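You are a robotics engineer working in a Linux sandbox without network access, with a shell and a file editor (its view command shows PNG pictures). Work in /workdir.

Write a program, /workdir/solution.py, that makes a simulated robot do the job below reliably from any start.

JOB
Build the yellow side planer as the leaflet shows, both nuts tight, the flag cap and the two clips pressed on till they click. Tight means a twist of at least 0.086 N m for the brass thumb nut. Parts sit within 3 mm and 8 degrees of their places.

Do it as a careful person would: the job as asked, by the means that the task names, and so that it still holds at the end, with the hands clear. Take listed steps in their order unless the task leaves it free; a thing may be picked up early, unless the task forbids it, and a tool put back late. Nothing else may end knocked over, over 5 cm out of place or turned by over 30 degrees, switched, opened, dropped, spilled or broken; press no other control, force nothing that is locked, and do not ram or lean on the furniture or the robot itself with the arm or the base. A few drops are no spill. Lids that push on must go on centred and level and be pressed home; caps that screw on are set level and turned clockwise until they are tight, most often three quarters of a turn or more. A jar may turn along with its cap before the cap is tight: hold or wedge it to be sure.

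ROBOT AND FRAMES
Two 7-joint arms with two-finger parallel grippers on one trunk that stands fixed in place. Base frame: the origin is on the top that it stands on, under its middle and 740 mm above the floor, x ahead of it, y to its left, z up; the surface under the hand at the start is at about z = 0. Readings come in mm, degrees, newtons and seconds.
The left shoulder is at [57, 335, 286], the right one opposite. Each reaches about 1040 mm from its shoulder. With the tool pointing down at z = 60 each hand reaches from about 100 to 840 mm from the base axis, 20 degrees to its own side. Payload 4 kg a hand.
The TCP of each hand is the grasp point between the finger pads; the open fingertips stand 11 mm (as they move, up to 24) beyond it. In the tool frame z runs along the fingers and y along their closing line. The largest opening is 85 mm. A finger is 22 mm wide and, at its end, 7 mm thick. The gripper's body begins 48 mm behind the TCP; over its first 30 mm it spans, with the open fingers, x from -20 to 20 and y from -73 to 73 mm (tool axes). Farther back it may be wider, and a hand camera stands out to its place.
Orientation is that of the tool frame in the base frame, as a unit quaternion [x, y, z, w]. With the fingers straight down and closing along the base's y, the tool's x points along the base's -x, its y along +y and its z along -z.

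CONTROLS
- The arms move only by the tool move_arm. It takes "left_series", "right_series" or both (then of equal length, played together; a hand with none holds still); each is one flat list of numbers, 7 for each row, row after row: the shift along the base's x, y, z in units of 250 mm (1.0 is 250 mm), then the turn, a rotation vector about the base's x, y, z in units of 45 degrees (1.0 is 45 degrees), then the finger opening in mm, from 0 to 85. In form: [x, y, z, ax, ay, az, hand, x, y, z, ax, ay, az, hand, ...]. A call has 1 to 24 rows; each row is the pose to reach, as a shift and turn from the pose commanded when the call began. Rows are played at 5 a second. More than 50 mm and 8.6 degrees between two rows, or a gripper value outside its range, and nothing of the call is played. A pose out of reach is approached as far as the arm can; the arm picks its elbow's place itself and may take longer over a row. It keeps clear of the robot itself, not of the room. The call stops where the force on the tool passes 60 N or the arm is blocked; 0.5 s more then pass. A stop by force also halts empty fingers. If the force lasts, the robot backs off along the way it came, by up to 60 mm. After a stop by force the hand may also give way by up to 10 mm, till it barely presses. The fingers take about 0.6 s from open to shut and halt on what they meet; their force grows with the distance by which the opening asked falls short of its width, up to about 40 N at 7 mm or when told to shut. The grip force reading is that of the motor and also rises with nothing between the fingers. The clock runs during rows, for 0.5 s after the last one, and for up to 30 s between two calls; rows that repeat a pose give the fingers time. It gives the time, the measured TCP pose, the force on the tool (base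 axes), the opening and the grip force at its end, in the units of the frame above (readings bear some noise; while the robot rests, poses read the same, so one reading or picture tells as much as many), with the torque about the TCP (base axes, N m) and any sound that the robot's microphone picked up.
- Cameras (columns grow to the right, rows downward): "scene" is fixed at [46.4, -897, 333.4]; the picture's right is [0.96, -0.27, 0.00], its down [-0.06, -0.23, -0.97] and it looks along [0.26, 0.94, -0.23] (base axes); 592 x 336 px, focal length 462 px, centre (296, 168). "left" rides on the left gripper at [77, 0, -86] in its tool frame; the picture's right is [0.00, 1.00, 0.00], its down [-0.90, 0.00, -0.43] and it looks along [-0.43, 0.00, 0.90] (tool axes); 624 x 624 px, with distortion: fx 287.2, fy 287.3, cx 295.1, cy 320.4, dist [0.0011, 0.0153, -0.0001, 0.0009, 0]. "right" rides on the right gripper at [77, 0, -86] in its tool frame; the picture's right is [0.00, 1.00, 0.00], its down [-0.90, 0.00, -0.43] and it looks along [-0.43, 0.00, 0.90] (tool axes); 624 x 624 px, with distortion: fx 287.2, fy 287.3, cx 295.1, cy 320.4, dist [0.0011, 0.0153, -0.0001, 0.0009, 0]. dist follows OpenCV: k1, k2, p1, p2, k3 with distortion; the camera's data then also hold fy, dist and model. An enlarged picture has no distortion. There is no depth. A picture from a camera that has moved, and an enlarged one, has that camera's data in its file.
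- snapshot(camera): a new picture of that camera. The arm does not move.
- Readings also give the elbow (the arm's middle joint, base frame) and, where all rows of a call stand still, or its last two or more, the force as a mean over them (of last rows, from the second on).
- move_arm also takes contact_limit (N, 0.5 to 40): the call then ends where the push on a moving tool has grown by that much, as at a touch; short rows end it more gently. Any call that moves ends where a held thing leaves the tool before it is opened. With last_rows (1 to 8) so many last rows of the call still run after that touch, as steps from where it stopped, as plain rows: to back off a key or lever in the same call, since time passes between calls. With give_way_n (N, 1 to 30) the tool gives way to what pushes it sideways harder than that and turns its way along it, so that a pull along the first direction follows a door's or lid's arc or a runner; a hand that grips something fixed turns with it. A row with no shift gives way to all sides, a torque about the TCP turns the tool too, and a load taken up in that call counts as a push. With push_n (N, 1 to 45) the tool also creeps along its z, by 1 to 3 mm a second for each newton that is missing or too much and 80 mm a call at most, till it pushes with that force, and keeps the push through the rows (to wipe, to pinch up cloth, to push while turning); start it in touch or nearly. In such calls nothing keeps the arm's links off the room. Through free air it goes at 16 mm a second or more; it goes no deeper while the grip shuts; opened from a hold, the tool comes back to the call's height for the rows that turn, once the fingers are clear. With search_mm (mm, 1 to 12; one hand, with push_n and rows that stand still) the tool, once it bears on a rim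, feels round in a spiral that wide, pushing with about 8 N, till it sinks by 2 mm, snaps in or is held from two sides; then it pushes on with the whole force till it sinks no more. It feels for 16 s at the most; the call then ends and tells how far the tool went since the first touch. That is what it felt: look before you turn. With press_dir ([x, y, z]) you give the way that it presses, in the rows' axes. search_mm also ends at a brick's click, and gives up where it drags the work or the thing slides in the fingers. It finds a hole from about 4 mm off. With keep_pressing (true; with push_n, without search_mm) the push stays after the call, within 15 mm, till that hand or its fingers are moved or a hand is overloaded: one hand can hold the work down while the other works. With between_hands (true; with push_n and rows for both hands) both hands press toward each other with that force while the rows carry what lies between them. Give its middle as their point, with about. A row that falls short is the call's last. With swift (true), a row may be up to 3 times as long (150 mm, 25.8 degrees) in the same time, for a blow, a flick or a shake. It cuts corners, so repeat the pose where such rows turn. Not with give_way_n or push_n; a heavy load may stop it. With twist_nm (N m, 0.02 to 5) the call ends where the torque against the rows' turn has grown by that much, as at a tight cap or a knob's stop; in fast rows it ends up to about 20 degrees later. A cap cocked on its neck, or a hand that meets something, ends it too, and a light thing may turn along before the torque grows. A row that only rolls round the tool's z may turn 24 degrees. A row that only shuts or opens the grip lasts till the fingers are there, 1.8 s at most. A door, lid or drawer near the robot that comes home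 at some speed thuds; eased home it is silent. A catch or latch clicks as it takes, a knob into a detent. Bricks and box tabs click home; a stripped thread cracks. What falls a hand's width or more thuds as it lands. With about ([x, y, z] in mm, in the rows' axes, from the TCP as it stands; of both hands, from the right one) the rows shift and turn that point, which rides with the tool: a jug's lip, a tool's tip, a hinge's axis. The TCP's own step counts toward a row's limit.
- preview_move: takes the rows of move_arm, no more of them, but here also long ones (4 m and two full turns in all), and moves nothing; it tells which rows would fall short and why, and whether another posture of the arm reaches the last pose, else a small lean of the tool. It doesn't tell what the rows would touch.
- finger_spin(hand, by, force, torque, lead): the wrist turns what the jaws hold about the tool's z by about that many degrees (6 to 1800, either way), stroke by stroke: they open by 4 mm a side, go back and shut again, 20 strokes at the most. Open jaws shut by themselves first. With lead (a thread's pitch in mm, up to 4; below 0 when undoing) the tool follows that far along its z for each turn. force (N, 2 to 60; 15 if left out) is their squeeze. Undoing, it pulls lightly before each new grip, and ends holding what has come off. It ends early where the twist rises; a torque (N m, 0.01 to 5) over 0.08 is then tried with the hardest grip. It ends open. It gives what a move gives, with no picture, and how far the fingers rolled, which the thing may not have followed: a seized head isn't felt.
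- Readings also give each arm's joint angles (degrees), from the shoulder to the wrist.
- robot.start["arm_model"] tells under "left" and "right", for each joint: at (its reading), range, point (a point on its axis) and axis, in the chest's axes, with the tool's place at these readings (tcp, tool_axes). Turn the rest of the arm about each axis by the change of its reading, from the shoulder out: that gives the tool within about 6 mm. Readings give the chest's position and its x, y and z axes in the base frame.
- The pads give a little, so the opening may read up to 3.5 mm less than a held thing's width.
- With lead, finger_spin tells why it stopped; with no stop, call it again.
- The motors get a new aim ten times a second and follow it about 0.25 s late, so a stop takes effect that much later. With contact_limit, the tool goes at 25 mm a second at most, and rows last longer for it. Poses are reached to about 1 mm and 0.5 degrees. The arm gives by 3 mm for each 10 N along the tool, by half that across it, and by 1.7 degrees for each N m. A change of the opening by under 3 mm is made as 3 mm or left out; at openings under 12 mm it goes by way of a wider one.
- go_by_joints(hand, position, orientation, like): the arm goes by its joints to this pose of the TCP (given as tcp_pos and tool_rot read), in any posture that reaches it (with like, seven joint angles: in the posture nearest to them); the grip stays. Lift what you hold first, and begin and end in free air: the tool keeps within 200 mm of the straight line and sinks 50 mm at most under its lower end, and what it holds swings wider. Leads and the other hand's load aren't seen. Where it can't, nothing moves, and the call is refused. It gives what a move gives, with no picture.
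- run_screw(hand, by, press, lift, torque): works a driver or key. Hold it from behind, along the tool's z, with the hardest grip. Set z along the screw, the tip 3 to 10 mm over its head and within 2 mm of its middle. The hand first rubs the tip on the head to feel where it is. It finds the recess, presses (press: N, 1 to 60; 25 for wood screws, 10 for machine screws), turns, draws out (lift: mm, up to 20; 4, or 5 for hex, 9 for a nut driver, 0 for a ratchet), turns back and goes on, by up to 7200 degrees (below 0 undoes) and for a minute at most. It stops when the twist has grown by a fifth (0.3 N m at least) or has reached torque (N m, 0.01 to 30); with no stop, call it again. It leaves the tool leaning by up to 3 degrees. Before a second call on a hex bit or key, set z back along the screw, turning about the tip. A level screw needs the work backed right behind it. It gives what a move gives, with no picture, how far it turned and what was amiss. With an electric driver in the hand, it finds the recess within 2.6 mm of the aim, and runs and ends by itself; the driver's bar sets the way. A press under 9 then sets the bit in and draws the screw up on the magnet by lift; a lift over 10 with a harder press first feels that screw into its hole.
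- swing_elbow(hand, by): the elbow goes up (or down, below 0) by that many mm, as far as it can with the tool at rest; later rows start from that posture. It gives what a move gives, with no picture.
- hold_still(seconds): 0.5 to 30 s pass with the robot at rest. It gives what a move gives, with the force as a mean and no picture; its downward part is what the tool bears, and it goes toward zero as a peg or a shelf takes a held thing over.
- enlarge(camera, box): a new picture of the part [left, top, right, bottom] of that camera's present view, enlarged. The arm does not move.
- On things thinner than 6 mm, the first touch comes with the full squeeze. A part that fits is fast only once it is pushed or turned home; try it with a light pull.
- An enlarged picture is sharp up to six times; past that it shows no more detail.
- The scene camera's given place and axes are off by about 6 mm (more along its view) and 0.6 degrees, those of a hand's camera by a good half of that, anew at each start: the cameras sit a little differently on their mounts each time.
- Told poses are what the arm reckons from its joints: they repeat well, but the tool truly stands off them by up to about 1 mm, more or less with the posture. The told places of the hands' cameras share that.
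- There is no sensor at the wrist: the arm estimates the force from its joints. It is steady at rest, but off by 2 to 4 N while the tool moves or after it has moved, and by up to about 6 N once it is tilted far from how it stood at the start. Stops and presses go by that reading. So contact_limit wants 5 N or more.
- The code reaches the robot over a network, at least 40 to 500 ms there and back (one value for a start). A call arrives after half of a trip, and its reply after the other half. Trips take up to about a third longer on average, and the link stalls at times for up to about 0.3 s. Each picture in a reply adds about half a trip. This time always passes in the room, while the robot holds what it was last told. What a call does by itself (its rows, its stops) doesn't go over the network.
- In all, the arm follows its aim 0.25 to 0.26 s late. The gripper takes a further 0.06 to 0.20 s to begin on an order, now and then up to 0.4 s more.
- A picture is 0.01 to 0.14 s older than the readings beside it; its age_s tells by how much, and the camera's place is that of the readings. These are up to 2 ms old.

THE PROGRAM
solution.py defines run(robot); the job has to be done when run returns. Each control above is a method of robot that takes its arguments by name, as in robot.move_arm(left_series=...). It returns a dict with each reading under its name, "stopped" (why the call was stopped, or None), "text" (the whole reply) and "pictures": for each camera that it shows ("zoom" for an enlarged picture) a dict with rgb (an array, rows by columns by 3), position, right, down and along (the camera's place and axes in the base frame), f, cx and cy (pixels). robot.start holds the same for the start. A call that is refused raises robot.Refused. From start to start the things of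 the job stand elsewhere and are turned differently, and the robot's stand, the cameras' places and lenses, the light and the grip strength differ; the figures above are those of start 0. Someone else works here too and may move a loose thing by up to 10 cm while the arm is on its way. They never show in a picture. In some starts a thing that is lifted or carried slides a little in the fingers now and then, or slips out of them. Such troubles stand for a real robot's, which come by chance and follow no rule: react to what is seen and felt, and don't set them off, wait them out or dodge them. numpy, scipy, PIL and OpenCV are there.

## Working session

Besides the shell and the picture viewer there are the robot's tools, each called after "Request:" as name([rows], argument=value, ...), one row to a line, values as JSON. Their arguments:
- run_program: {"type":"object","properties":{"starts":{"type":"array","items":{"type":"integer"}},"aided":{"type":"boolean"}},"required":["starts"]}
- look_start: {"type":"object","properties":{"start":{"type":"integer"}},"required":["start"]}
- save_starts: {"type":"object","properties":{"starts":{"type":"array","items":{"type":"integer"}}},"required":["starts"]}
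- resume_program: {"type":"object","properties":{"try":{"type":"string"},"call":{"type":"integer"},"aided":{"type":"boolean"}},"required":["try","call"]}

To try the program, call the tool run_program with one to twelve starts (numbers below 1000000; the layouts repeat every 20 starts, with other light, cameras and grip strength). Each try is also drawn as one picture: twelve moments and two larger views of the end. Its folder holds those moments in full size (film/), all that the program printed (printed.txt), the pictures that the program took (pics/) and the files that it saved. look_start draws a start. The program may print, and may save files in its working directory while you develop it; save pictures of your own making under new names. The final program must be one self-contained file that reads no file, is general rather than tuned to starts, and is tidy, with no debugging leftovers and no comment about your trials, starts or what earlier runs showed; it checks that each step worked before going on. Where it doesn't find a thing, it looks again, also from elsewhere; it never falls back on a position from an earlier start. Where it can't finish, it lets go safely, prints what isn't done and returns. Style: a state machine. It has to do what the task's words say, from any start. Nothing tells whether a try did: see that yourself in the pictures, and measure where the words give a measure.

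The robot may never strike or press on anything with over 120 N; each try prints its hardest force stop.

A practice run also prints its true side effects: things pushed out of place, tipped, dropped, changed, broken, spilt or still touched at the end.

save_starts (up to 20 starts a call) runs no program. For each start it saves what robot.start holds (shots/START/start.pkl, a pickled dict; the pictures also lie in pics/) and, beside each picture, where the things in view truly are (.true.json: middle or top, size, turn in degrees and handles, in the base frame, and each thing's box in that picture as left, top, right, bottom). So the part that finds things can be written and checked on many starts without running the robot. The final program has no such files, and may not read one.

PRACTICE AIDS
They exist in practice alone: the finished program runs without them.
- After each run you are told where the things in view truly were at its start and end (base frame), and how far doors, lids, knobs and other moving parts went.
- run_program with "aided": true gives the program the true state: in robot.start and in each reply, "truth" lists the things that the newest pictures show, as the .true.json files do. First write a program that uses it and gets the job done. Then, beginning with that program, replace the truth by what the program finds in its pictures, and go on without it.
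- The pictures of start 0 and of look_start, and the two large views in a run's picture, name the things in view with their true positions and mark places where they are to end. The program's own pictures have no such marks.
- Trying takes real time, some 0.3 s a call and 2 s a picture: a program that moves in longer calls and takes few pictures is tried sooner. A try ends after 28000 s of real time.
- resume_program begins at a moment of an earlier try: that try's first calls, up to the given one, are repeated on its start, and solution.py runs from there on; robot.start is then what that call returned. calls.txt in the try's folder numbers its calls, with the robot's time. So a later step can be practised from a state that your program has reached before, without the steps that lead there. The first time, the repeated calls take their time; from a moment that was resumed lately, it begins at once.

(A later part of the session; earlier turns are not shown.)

```bash
cd /workdir; python3 -c "
import json,pickle
for i in range(16,20):
    T={}
    for c in ['scene','left','right']:
        for t in json.load(open(f'shots/{i}/pics/000_{c}.true.json'))['things']:
            if 'yaw' not in t: print(t); continue
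            T[(t['name'],tuple(t['centre']))]=t
    s=pickle.load(open(f'shots/{i}/start.pkl','rb'))
    print('---',i,s['left_tcp_pos'],s['right_tcp_pos'],s['pictures']['scene']['position'])
    print('; '.join(f\"{k[0]} {[int(x) for x in t['centre']]} {int(t['yaw'])}/{t['tilt']}\" for k,t in sorted(T.items())))
"
python3 -c "
import cv2,numpy as np
ims=[]
for i in range(20):
    c=cv2.imread(f'/workdir/shots/{i}/pics/000_scene.png');print(c.shape);c=cv2.resize(c,(444,252),interpolation=cv2.INTER_AREA);cv2.putText(c,str(i),(5,25),0,1,(0,0,255),2);ims.append(c)
cv2.imwrite(f'/workdir/v/allsc.png',np.vstack([np.hstack(ims[k:k+4]) for k in range(0,20,4)]))
" | sort | uniq -c
```

```text
{'name': 'blue fishing t-shirt', 'centre': [355.0, -659.0, 35.0], 'corners': [[255.0, -631.0, 6.0], [292.0, -761.0, 7.0], [440.0, -697.0, 10.0], [423.0, -550.0, 4.0]], 'top_z': 128.0, 'own_corners': [[360.0, -578.0, 2.0], [378.0, -654.0, 1.0], [257.0, -675.0, 1.0], [428.0, -598.0, 3.0]], 'lies_open': 0.17, 'neck': [303.0, -751.0, 2.0], 'box': [543, 225, 592, 314]}
{'name': 'blue fishing t-shirt', 'centre': [355.0, -659.0, 35.0], 'corners': [[255.0, -631.0, 6.0], [292.0, -761.0, 7.0], [440.0, -697.0, 10.0], [423.0, -550.0, 4.0]], 'top_z': 128.0, 'own_corners': [[360.0, -578.0, 2.0], [378.0, -654.0, 1.0], [257.0, -675.0, 1.0], [428.0, -598.0, 3.0]], 'lies_open': 0.17, 'neck': [303.0, -751.0, 2.0]}
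{'name': 'blue fishing t-shirt', 'centre': [355.0, -659.0, 35.0], 'corners': [[255.0, -631.0, 6.0], [292.0, -761.0, 7.0], [440.0, -697.0, 10.0], [423.0, -550.0, 4.0]], 'top_z': 128.0, 'own_corners': [[360.0, -578.0, 2.0], [378.0, -654.0, 1.0], [257.0, -675.0, 1.0], [428.0, -598.0, 3.0]], 'lies_open': 0.17, 'neck': [303.0, -751.0, 2.0], 'box': [-58, -33, 154, 203]}
--- 16 [540.9, 49.5, 292.5] [499.6, -372.6, 319.1] [-325.2 -838.9  322.3]
ballast slug [111, 60, 9] 175/0; ballast slug [168, 35, 27] 159/0; ballast slug [334, 193, 27] -134/0; blue release clip [233, -517, 25] -123/90; brass thumb nut [252, -396, 25] 19/0; brass thumb nut [393, -85, 25] 159/0; long foam float [249, 178, 27] 124/0; planer cover [405, 105, 33] -90/0; planer hull [280, -140, 39] -90/0; planer leaflet [577, -128, 133] -89/0; planer project board [310, -140, 14] -90/0; short foam float [137, 126, 18] 175/25; strike flag [327, -394, 31] -180/0; tail bracket [305, -518, 34] -17/0; tow arm [434, -148, 48] 25/0
--- 17 [438.7, 321.6, 316.3] [446.6, -113.8, 294.0] [   8.8   51.8 1047.2]
ballast slug [152, 287, 9] -176/0; ballast slug [177, 205, 27] -142/0; ballast slug [213, 247, 27] -13/0; ballast slug [250, 300, 27] 169/0; blue release clip [223, -353, 25] -139/91; brass thumb nut [251, -197, 25] 85/0; brass thumb nut [442, 10, 25] 22/0; long foam float [279, 212, 27] 81/0; planer cover [405, 205, 33] -90/0; planer leaflet [575, -40, 133] -90/0; planer project board [310, -40, 14] -90/0; red release clip [128, -269, 7] 40/91; short foam float [122, 142, 9] -113/0; strike flag [327, -294, 31] -180/0; tail bracket [445, -286, 34] -84/0; tow arm [386, -53, 48] -19/0
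--- 18 [415.7, 196.7, 353.8] [444.7, -117.5, 324.1] [  23.3 -185.6 1051.6]
ballast slug [150, 180, 9] -1/0; ballast slug [217, 239, 27] -15/0; ballast slug [228, 196, 27] 76/0; ballast slug [283, 218, 27] 75/0; blue release clip [235, -326, 25] -45/91; brass thumb nut [273, -190, 25] -21/0; brass thumb nut [426, -114, 25] 113/0; flag cap [200, -131, 6] -98/0; long foam float [335, 180, 27] -90/0; planer cover [455, 205, 33] -90/0; planer leaflet [630, -59, 133] -88/0; red release clip [254, -143, 25] 85/91; short foam float [335, 300, 27] -90/0; strike flag [376, -294, 31] -180/0; tail bracket [388, -409, 34] -12/0; tow arm [462, -231, 48] 76/0
--- 19 [494.2, 392.3, 281.0] [455.2, -64.9, 273.3] [-147.4  -94.2 1052.9]
ballast slug [150, 172, 9] 117/0; ballast slug [212, 236, 27] -95/0; ballast slug [265, 272, 27] 165/0; ballast slug [385, 152, 27] -79/0; blue release clip [223, -386, 25] 46/91; brass thumb nut [184, -133, 7] 137/0; brass thumb nut [398, 35, 25] -92/0; flag cap [157, -201, 6] -60/0; long foam float [335, 180, 27] -90/0; planer cover [455, 205, 33] -90/0; planer leaflet [628, -52, 133] -89/0; red release clip [218, -307, 25] -29/91; short foam float [342, 294, 27] -128/0; strike flag [376, -294, 31] -180/0; tail bracket [467, -351, 34] 54/0; tow arm [456, -219, 48] 156/0
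     20 (336, 592, 3)
```

View /workdir/v/allsc.png

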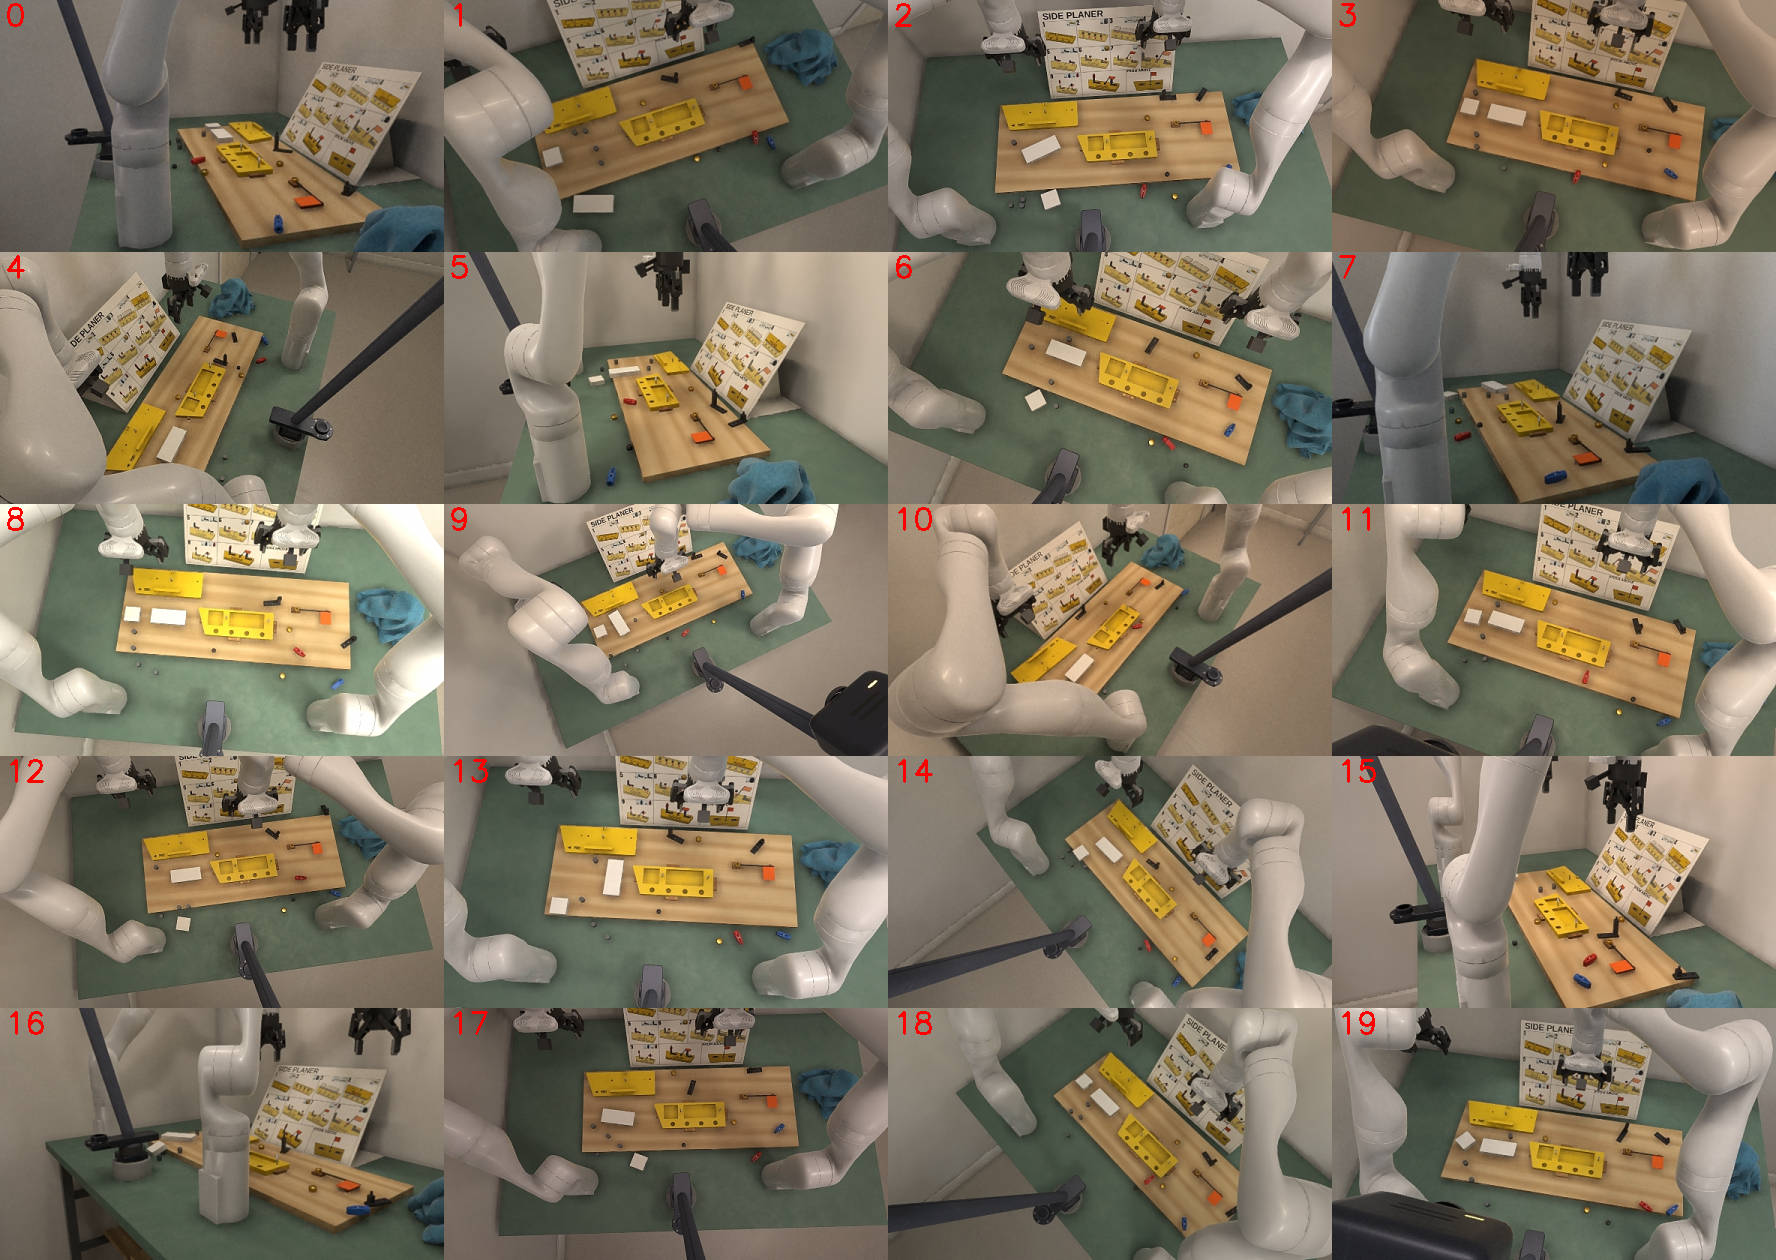

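```bash
cd /workdir; mkdir -p dev; cat > dev/base0.py <<'EOF'
import numpy as np, cv2, pickle, time
from scipy.spatial.transform import Rotation as Rot
R0=np.diag([-1.,1,-1])
def rz(a): return Rot.from_euler('z',a,degrees=True).as_matrix()
def ry(a): return Rot.from_euler('y',a,degrees=True).as_matrix()
def rx(a): return Rot.from_euler('x',a,degrees=True).as_matrix()
class B:
    def __init__(s,robot):
        s.r=robot; s.last=robot.start; s.g={h:min(85,robot.start[h+'_grip_width']) for h in('left','right')}; s.n=0
    def pose(s,h):
        return np.array(s.last[h+'_tcp_pos'],float),Rot.from_quat(s.last[h+'_tool_rot']).as_matrix()
    def go(s,h,p,R=None,g=None,step=40,ast=8,**kw):
        p=np.array(p,float)
        if g is not None: s.g[h]=g
        while True:
            p0,Rc=s.pose(h)
            if R is None: R=Rc
            d=p-p0; rv=np.degrees(Rot.from_matrix(R@Rc.T).as_rotvec())
            n=int(max(1,np.ceil(np.linalg.norm(d)/step),np.ceil(np.linalg.norm(rv)/ast)))
            rows=[]
            for i in range(1,min(n,24)+1):
                rows+=list(d*i/n/250)+list(rv*i/n/45)+[s.g[h]]
            s.last=s.r.move_arm(**{h+'_series':[float(x) for x in rows]},**kw)
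            if s.last['stopped']: print('STOP',s.last['stopped']); return s.last
            if n<=24: return s.last
    def save(s,name,pic):
        pickle.dump(pic,open(name+'.pkl','wb')); cv2.imwrite(name+'.png',pic['rgb'][...,::-1])
    def snap(s,h,name):
        r=s.r.snapshot(camera=h); s.save(name,r['pictures'][h]); return r
    def zoom(s,h,box,name):
        r=s.r.enlarge(camera=h,box=[int(b) for b in box]); s.save(name,r['pictures']['zoom']); return r
def proj(pic,P):
    d=np.asarray(P,float)-pic['position']; z=d@pic['along']
    return np.stack([pic['cx']+pic['f']*(d@pic['right'])/z,pic['cy']+pic['f']*(d@pic['down'])/z],-1)
EOF
cat dev/base0.py - > solution.py <<'EOF'
def run(robot):
    b=B(robot)
    r=b.go('right',[400,-43,330],ry(-50)@R0)
    print(r['text']); print(r.keys(), r['pictures'].keys())
    r=b.snap('right','lf')
    print(r['text']); print(r.keys())
    pic=r['pictures']['right']
    k=0
    for z in (215,150,90,35):
        for y in (90,-43,-176):
            P=[541+z*193/265,y,z]
            u=proj(pic,P); w=pic['f']*85/((np.array(P)-pic['position'])@pic['along'])
            try:
                r=b.zoom('right',[u[0]-w,u[1]-w*.6,u[0]+w,u[1]+w*.6],f'lf{k}')
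                if k==0: print(r['text'], {a:(v if a!='rgb' else v.shape) for a,v in r['pictures']['zoom'].items()})
            except robot.Refused as e: print(e)
            k+=1
EOF
```

```text
(no output)
```

Request:
run_program(starts=[0], aided=true)

```text
start 0: the program ran to its end; ended at 8 s after 14 calls; force stops 0; side effects: none; picture: runs/002_start0/film.png
truly, at the start (base frame, mm): ballast slug middle [190.0, 150.0, 9.0], turned -174.0 degrees; ballast slug middle [196.0, 221.0, 9.0], turned 10.0 degrees; ballast slug middle [282.0, 214.0, 27.0], turned 62.0 degrees; short foam float middle [335.0, 300.0, 27.0], turned -90.0 degrees; long foam float middle [335.0, 180.0, 27.0], turned -90.0 degrees; planer cover middle [448.0, 211.0, 33.0], turned 89.0 degrees; tow arm middle [472.0, -8.0, 48.0], turned -37.0 degrees; tail bracket middle [494.0, -303.0, 34.0], turned 35.0 degrees; strike flag middle [377.0, -294.0, 31.0], turned -180.0 degrees; red release clip middle [214.0, -39.0, 25.0], turned 115.0 degrees; blue release clip middle [284.0, -398.0, 25.0], turned 159.0 degrees; brass thumb nut middle [413.0, -118.0, 25.0], turned -86.0 degrees; brass thumb nut middle [212.0, -125.0, 25.0], turned 117.0 degrees; flag cap middle [152.0, -14.0, 6.0], turned 167.0 degrees; planer hull middle [330.0, -40.0, 39.0], turned -90.0 degrees; planer leaflet middle [638.0, -43.0, 133.0], turned -90.0 degrees
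truly, at the end (base frame, mm): ballast slug middle [190.0, 150.0, 9.0], turned -174.0 degrees; ballast slug middle [196.0, 221.0, 9.0], turned 10.0 degrees; ballast slug middle [282.0, 214.0, 27.0], turned 62.0 degrees; short foam float middle [335.0, 300.0, 27.0], turned -90.0 degrees; long foam float middle [335.0, 180.0, 27.0], turned -90.0 degrees; planer cover middle [448.0, 211.0, 33.0], turned 89.0 degrees; tow arm middle [472.0, -8.0, 48.0], turned -37.0 degrees; tail bracket middle [494.0, -303.0, 34.0], turned 35.0 degrees; strike flag middle [377.0, -294.0, 31.0], turned -180.0 degrees; red release clip middle [214.0, -39.0, 25.0], turned 115.0 degrees; blue release clip middle [284.0, -398.0, 25.0], turned 159.0 degrees; brass thumb nut middle [413.0, -118.0, 25.0], turned -86.0 degrees; brass thumb nut middle [212.0, -125.0, 25.0], turned 117.0 degrees; flag cap middle [152.0, -14.0, 6.0], turned 167.0 degrees; planer hull middle [330.0, -40.0, 39.0], turned -90.0 degrees; planer project board middle [360.0, -40.0, 14.0], turned -90.0 degrees
time: 2.3
left_tcp_pos: [469.7, 272.4, 333.7]
left_tool_rot: [0.002, 1.0, 0.002, 0.0]
left_ft_force: [0.0, 0.0, 0.0]
left_moment: [0.0, -0.01, 0.0]
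left_grip_width: 85.2
left_finger_force: 0.1
left_joint angles: [-30.7, 23.2, -57.8, 83.6, 19.7, 84.0, 153.2]
left_elbow: [193.9, 419.0, 675.2]
right_tcp_pos: [400.3, -43.5, 329.4]
right_tool_rot: [0.001, 0.906, 0.0, 0.423]
right_ft_force: [-0.9, 1.4, -0.4]
right_moment: [-0.23, 0.02, -0.1]
right_grip_width: 85.2
right_finger_force: 0.1
right_joint angles: [34.4, 9.1, -40.1, 116.9, 66.3, 60.9, 68.7]
right_elbow: [115.1, -299.8, 702.0]
right joints allow a turn about the tool's z of: [240.0, -110.0]
chest position: [0.1, -0.1, 285.7]
chest axes: [[1.0, 0.0, 0.0], [0.0, 1.0, 0.0], [0.0, 0.0, 1.0]]
dict_keys(['stopped', 'text', 'time', 'left_tcp_pos', 'left_tool_rot', 'left_ft_force', 'left_moment', 'left_grip_width', 'left_finger_force', 'left_joint angles', 'left_elbow', 'right_tcp_pos', 'right_tool_rot', 'right_ft_force', 'right_moment', 'right_grip_width', 'right_finger_force', 'right_joint angles', 'right_elbow', "right joints allow a turn about the tool's z of", 'chest position', 'chest axes', 'truth', 'pictures']) dict_keys([])
taken
dict_keys(['stopped', 'text', 'taken', 'truth', 'pictures'])
5.44 times; it has an f, cx and cy of its own {'position': array([286.2, -43.2, 327.7]), 'right': array([ 1.e-04,  1.e+00, -3.e-04]), 'down': array([2.493e-01, 2.000e-04, 9.684e-01]), 'along': array([ 9.684e-01, -2.000e-04, -2.493e-01]), 'f': 1563.3, 'cx': -173.5, 'cy': 338.5, 'age_s': 0.042, 'rgb': (624, 624, 3)}
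```

```bash
cd /workdir; ls runs/002_start0 runs/002_start0/*/; cat runs/002_start0/calls.txt; python3 -c "
import cv2,numpy as np
d='runs/002_start0/'
ims=[cv2.imread(d+f'lf{k}.png') for k in range(12)]
print([i.shape for i in ims])
"
```

```text
runs/002_start0:
calls.txt
film
film.png
lf.pkl
lf.png
lf0.pkl
lf0.png
lf1.pkl
lf1.png
lf10.pkl
lf10.png
lf11.pkl
lf11.png
lf2.pkl
lf2.png
lf3.pkl
lf3.png
lf4.pkl
lf4.png
lf5.pkl
lf5.png
lf6.pkl
lf6.png
lf7.pkl
lf7.png
lf8.pkl
lf8.png
lf9.pkl
lf9.png
pics
printed.txt
solution.py

runs/002_start0/film/:
00_0s.png
01_0s.png
02_0s.png
03_5s.png
04_5s.png
05_5s.png
06_5s.png
07_5s.png
08_5s.png
09_8s.png
10_8s.png
11_8s.png

runs/002_start0/pics/:
000_left.json
000_left.png
000_right.json
000_right.png
000_scene.json
000_scene.png
002_right.json
002_right.png
003_zoom.json
003_zoom.png
004_zoom.json
004_zoom.png
005_zoom.json
005_zoom.png
006_zoom.json
006_zoom.png
007_zoom.json
007_zoom.png
008_zoom.json
008_zoom.png
010_zoom.json
010_zoom.png
011_zoom.json
011_zoom.png
012_zoom.json
012_zoom.png
013_zoom.json
013_zoom.png
014_zoom.json
014_zoom.png
015_zoom.json
015_zoom.png
1 2.3 s move_arm
2 2.6 s snapshot
3 3.0 s enlarge
4 3.5 s enlarge
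5 3.9 s enlarge
6 4.3 s enlarge
7 4.7 s enlarge
8 5.1 s enlarge
9 5.5 s enlarge
10 5.9 s enlarge
11 6.3 s enlarge
12 6.8 s enlarge
13 7.2 s enlarge
14 7.6 s enlarge
[(624, 624, 3), (624, 624, 3), (624, 624, 3), (624, 624, 3), (624, 624, 3), (624, 624, 3), (624, 624, 3), (624, 624, 3), (624, 624, 3), (624, 624, 3), (624, 624, 3), (624, 624, 3)]
```

View /workdir/runs/002_start0/film.png

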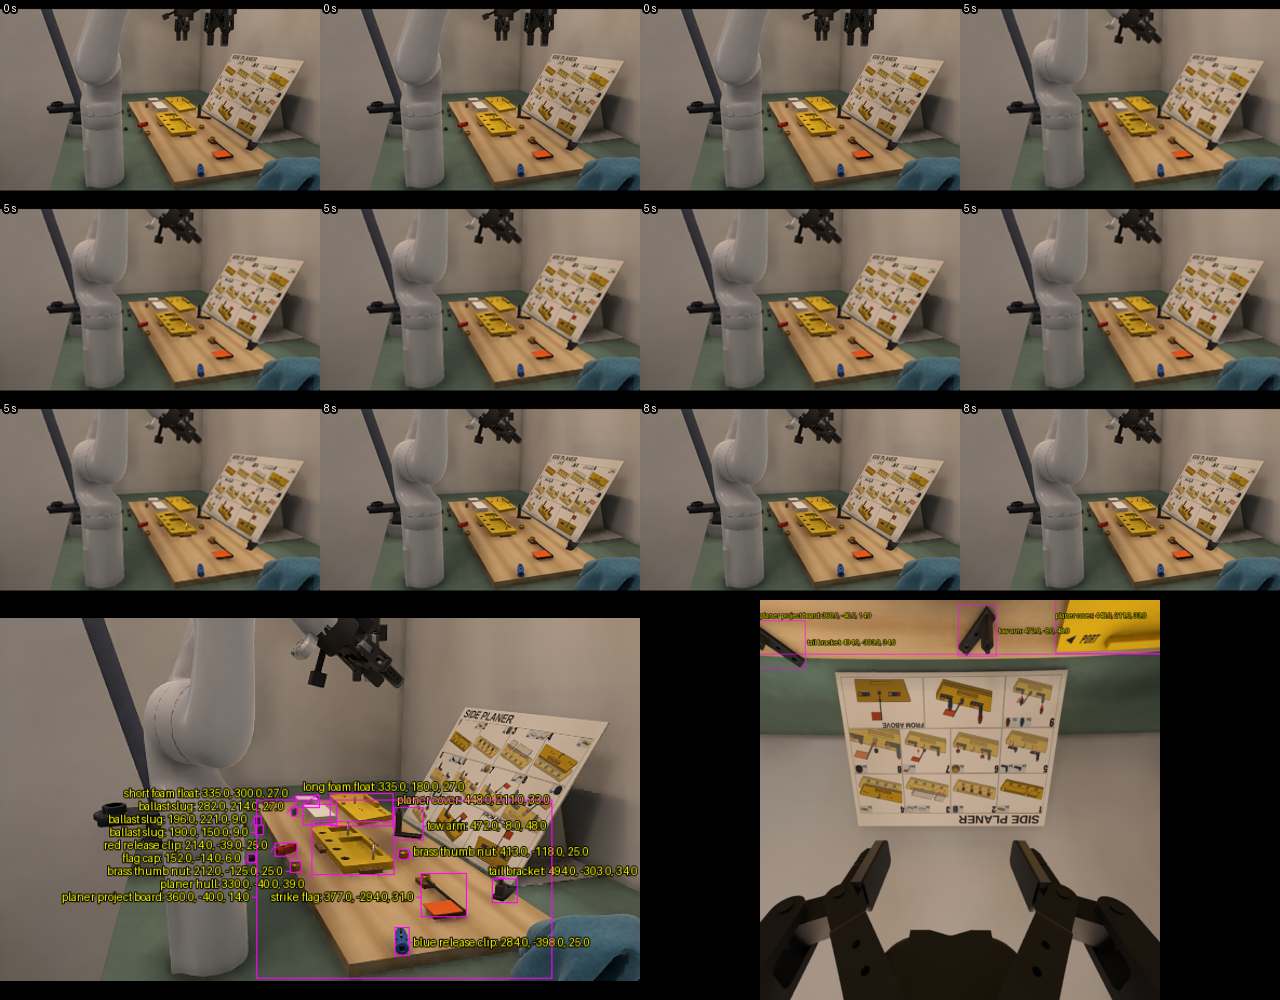

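```bash
cd /workdir; cat > dev/st.py <<'EOF'
import cv2,numpy as np,pickle,sys
sys.path.insert(0,'dev')
from base0 import *
d='runs/002_start0/'
s=5
W,H=430*s,340*s
uu,vv=np.meshgrid(np.arange(W)/s,np.arange(H)/s)
e=np.array([193,0,265.]);e/=np.linalg.norm(e)
P=np.array([541,-43+215,0.])+uu[...,None]*np.array([0,-1,0])+(335-vv)[...,None]*e
out=np.zeros((H,W,3),np.uint8);best=np.full((H,W),1e9)
for k in range(12):
    p=pickle.load(open(d+f'lf{k}.pkl','rb'))
    u=proj(p,P).astype(np.float32)
    im=cv2.remap(p['rgb'],u[...,0],u[...,1],cv2.INTER_CUBIC)
    dd=np.abs(u-312).max(-1)
    m=(dd<best)&(dd<311);out[m]=im[m];best[m]=dd[m]
cv2.imwrite('v/leaflet.png',out[...,::-1])
EOF
python3 dev/st.py
```

```text
(no output)
```

View /workdir/v/leaflet.png

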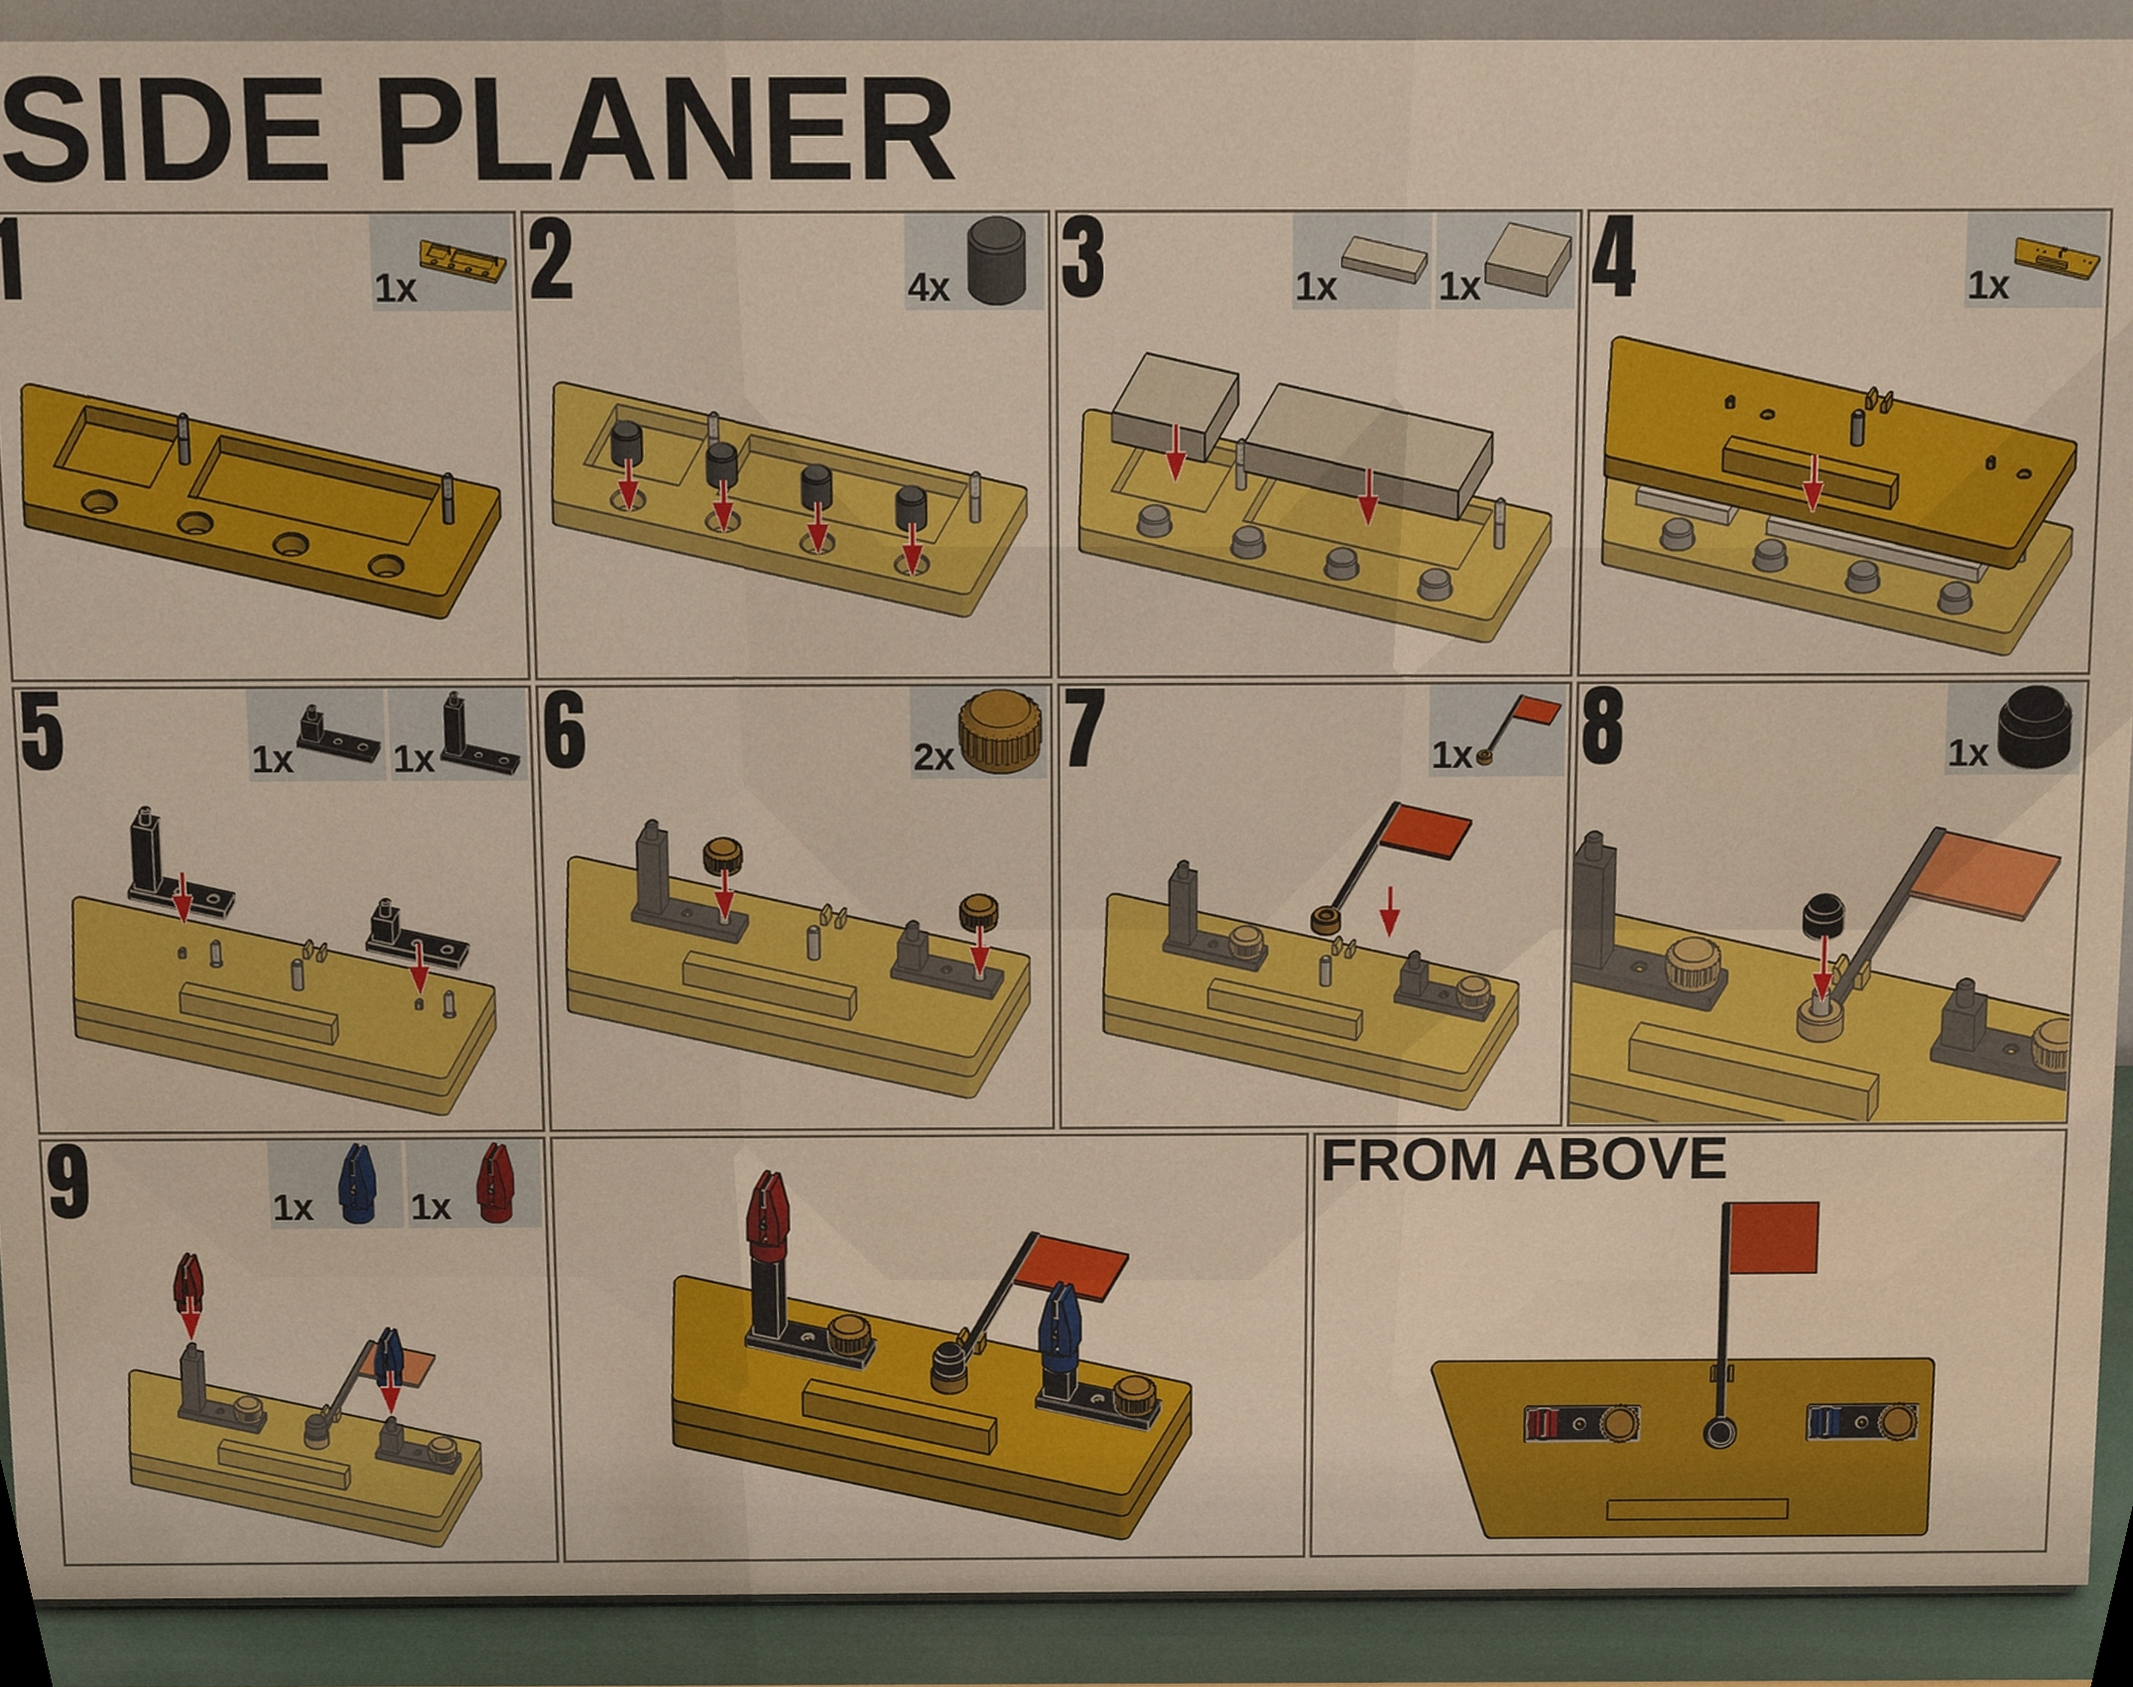

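```bash
cd /workdir; cat dev/base0.py - > solution.py <<'EOF'
def run(robot):
    b=B(robot)
    def look(h,name,P,half,yaw=0,dz=110,back=0,tilt=0):
        P=np.array(P,float)
        R=rz(yaw)@ry(-tilt)@R0
        if back=='top':
            p=P+[0,0,dz+86]-R@[77,0,-86]
        else:
            p=P-R@[0,0,dz]
        p0,_=b.pose(h)
        if p0[2]<170: b.go(h,[p0[0],p0[1],170])
        b.go(h,[p[0],p[1],max(170,p[2])],R); r=b.go(h,p,R)
        pp,RR=b.pose(h)
        c=pp+RR@[77,0,-86]; 
        pic=dict(position=c,right=RR@[0,1,0],down=RR@[-.9025,0,-.4307],along=RR@[-.4307,0,.9025],f=287,cx=295,cy=320)
        u=proj(pic,P); w=max(52,287*half/((P-c)@pic['along']))
        b.zoom(h,[u[0]-w,u[1]-w,u[0]+w,u[1]+w],name)
    b.go('left',[350,330,300])
    for n,P,hf in [('hullA',[330,-130,35],50),('hullB',[330,-40,35],50),('hullC',[330,40,35],50),('tow',[472,-8,40],45),('tail',[494,-303,30],40),('nut',[413,-118,25],15),
        ('flagA',[395,-240,30],35),('flagB',[377,-320,30],50),('blue',[284,-398,25],28),('red',[214,-39,25],28)]:
        look('right',n+'_top',P,hf,back='top',dz=90)
        look('right',n+'_obl',P,hf,dz=70,tilt=10 if P[0]<420 else 0)
    look('right','cap_obl',[152,-14,6],15,dz=60,yaw=90)
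    look('right','red_obl2',[214,-39,25],28,dz=60,yaw=90)
    look('right','stud_obl2',[345,-140,45],25,dz=60,yaw=90,tilt=30)
    look('right','flag_obl2',[385,-300,30],70,dz=80,yaw=-90,tilt=10)
    look('right','tail_obl2',[494,-303,30],40,dz=70,yaw=-55,tilt=25)
    look('right','tow_obl2',[472,-8,45],45,dz=80,yaw=53,tilt=25)
    b.go('right',[350,-250,300],R0)
    for n,P,hf in [('covA',[448,130,35],50),('covB',[448,210,35],50),('covC',[448,290,35],50),('slug',[282,214,27],15),('foam',[335,300,27],40)]:
        look('left',n+'_top',P,hf,back='top',dz=90)
        look('left',n+'_obl',P,hf,dz=70,tilt=10)
    look('left','cov_obl2',[430,210,40],30,dz=70,yaw=-90,tilt=25)
    b.snap('left','lastleft')
EOF
```

```text
(no output)
```

Request:
run_program(starts=[0], aided=true)

```text
start 0: the program crashed; ended at 106 s after 92 calls; force stops 0; side effects: none; picture: runs/003_start0/film.png
truly, at the start (base frame, mm): ballast slug middle [190.0, 150.0, 9.0], turned -174.0 degrees; ballast slug middle [196.0, 221.0, 9.0], turned 10.0 degrees; ballast slug middle [282.0, 214.0, 27.0], turned 62.0 degrees; short foam float middle [335.0, 300.0, 27.0], turned -90.0 degrees; long foam float middle [335.0, 180.0, 27.0], turned -90.0 degrees; planer cover middle [448.0, 211.0, 33.0], turned 89.0 degrees; tow arm middle [472.0, -8.0, 48.0], turned -37.0 degrees; tail bracket middle [494.0, -303.0, 34.0], turned 35.0 degrees; strike flag middle [377.0, -294.0, 31.0], turned -180.0 degrees; red release clip middle [214.0, -39.0, 25.0], turned 115.0 degrees; blue release clip middle [284.0, -398.0, 25.0], turned 159.0 degrees; brass thumb nut middle [413.0, -118.0, 25.0], turned -86.0 degrees; brass thumb nut middle [212.0, -125.0, 25.0], turned 117.0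 degrees; flag cap middle [152.0, -14.0, 6.0], turned 167.0 degrees; planer hull middle [330.0, -40.0, 39.0], turned -90.0 degrees; planer leaflet middle [638.0, -43.0, 133.0], turned -90.0 degrees
truly, at the end (base frame, mm): ballast slug middle [163.0, 206.0, 9.0], turned -47.0 degrees; ballast slug middle [190.0, 150.0, 9.0], turned -174.0 degrees; ballast slug middle [196.0, 221.0, 9.0], turned 10.0 degrees; ballast slug middle [282.0, 214.0, 27.0], turned 62.0 degrees; short foam float middle [335.0, 300.0, 27.0], turned -90.0 degrees; long foam float middle [335.0, 180.0, 27.0], turned -90.0 degrees; planer cover middle [448.0, 211.0, 33.0], turned 89.0 degrees; tow arm middle [472.0, -8.0, 48.0], turned -37.0 degrees; tail bracket middle [494.0, -303.0, 34.0], turned 35.0 degrees; strike flag middle [377.0, -294.0, 31.0], turned -180.0 degrees; red release clip middle [214.0, -39.0, 25.0], turned 115.0 degrees; blue release clip middle [284.0, -398.0, 25.0], turned 159.0 degrees; brass thumb nut middle [413.0, -118.0, 25.0], turned -86.0 degrees; brass thumb nut middle [212.0, -125.0, 25.0], turned 117.0 degrees; flag cap middle [152.0, -14.0, 6.0], turned 167.0 degrees; planer hull middle [330.0, -40.0, 39.0], turned -90.0 degrees
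Traceback (most recent call last):
  File "solution.py", line 59, in run
    look('right','stud_obl2',[345,-140,45],25,dz=60,yaw=90,tilt=30)
    ~~~~^^^^^^^^^^^^^^^^^^^^^^^^^^^^^^^^^^^^^^^^^^^^^^^^^^^^^^^^^^^
  File "solution.py", line 51, in look
    b.zoom(h,[u[0]-w,u[1]-w,u[0]+w,u[1]+w],name)
    ~~~~~~^^^^^^^^^^^^^^^^^^^^^^^^^^^^^^^^^^^^^^
  File "solution.py", line 31, in zoom
    r=s.r.enlarge(camera=h,box=[int(b) for b in box]); s.save(name,r['pictures']['zoom']); return r
Refused: -22 is not a number from 0 to 624
```

```bash
cd /workdir; cat > dev/mont.py <<'EOF'
import cv2,numpy as np,sys,os
# usage: mont.py out cols size files...
out,cols,size=sys.argv[1],int(sys.argv[2]),int(sys.argv[3])
ims=[]
for f in sys.argv[4:]:
    im=cv2.imread(f); s=size/max(im.shape[:2]); im=cv2.resize(im,None,fx=s,fy=s,interpolation=cv2.INTER_AREA if s<1 else cv2.INTER_CUBIC)
    c=np.zeros((size,size,3),np.uint8); c[:im.shape[0],:im.shape[1]]=im[:size,:size]
    cv2.putText(c,os.path.basename(f)[:-4],(4,16),0,.5,(0,255,255),1); ims.append(c)
while len(ims)%cols: ims.append(ims[0]*0)
cv2.imwrite(out,np.vstack([np.hstack(ims[k:k+cols]) for k in range(0,len(ims),cols)]))
EOF
cd runs/003_start0; python3 ../../dev/mont.py ../../v/a.png 3 624 hull?_top.png hull?_obl.png;python3 ../../dev/mont.py ../../v/b.png 4 500 tow_*.png tail*.png nut*.png flagA*.png flagB*.png blue*.png red*.png cap*.png; tail -8 calls.txt
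```

```text
84 99.1 s enlarge
85 100.2 s move_arm
86 101.1 s move_arm
87 102.1 s move_arm
88 102.3 s enlarge
89 103.5 s move_arm
90 104.4 s move_arm
91 105.4 s move_arm
```

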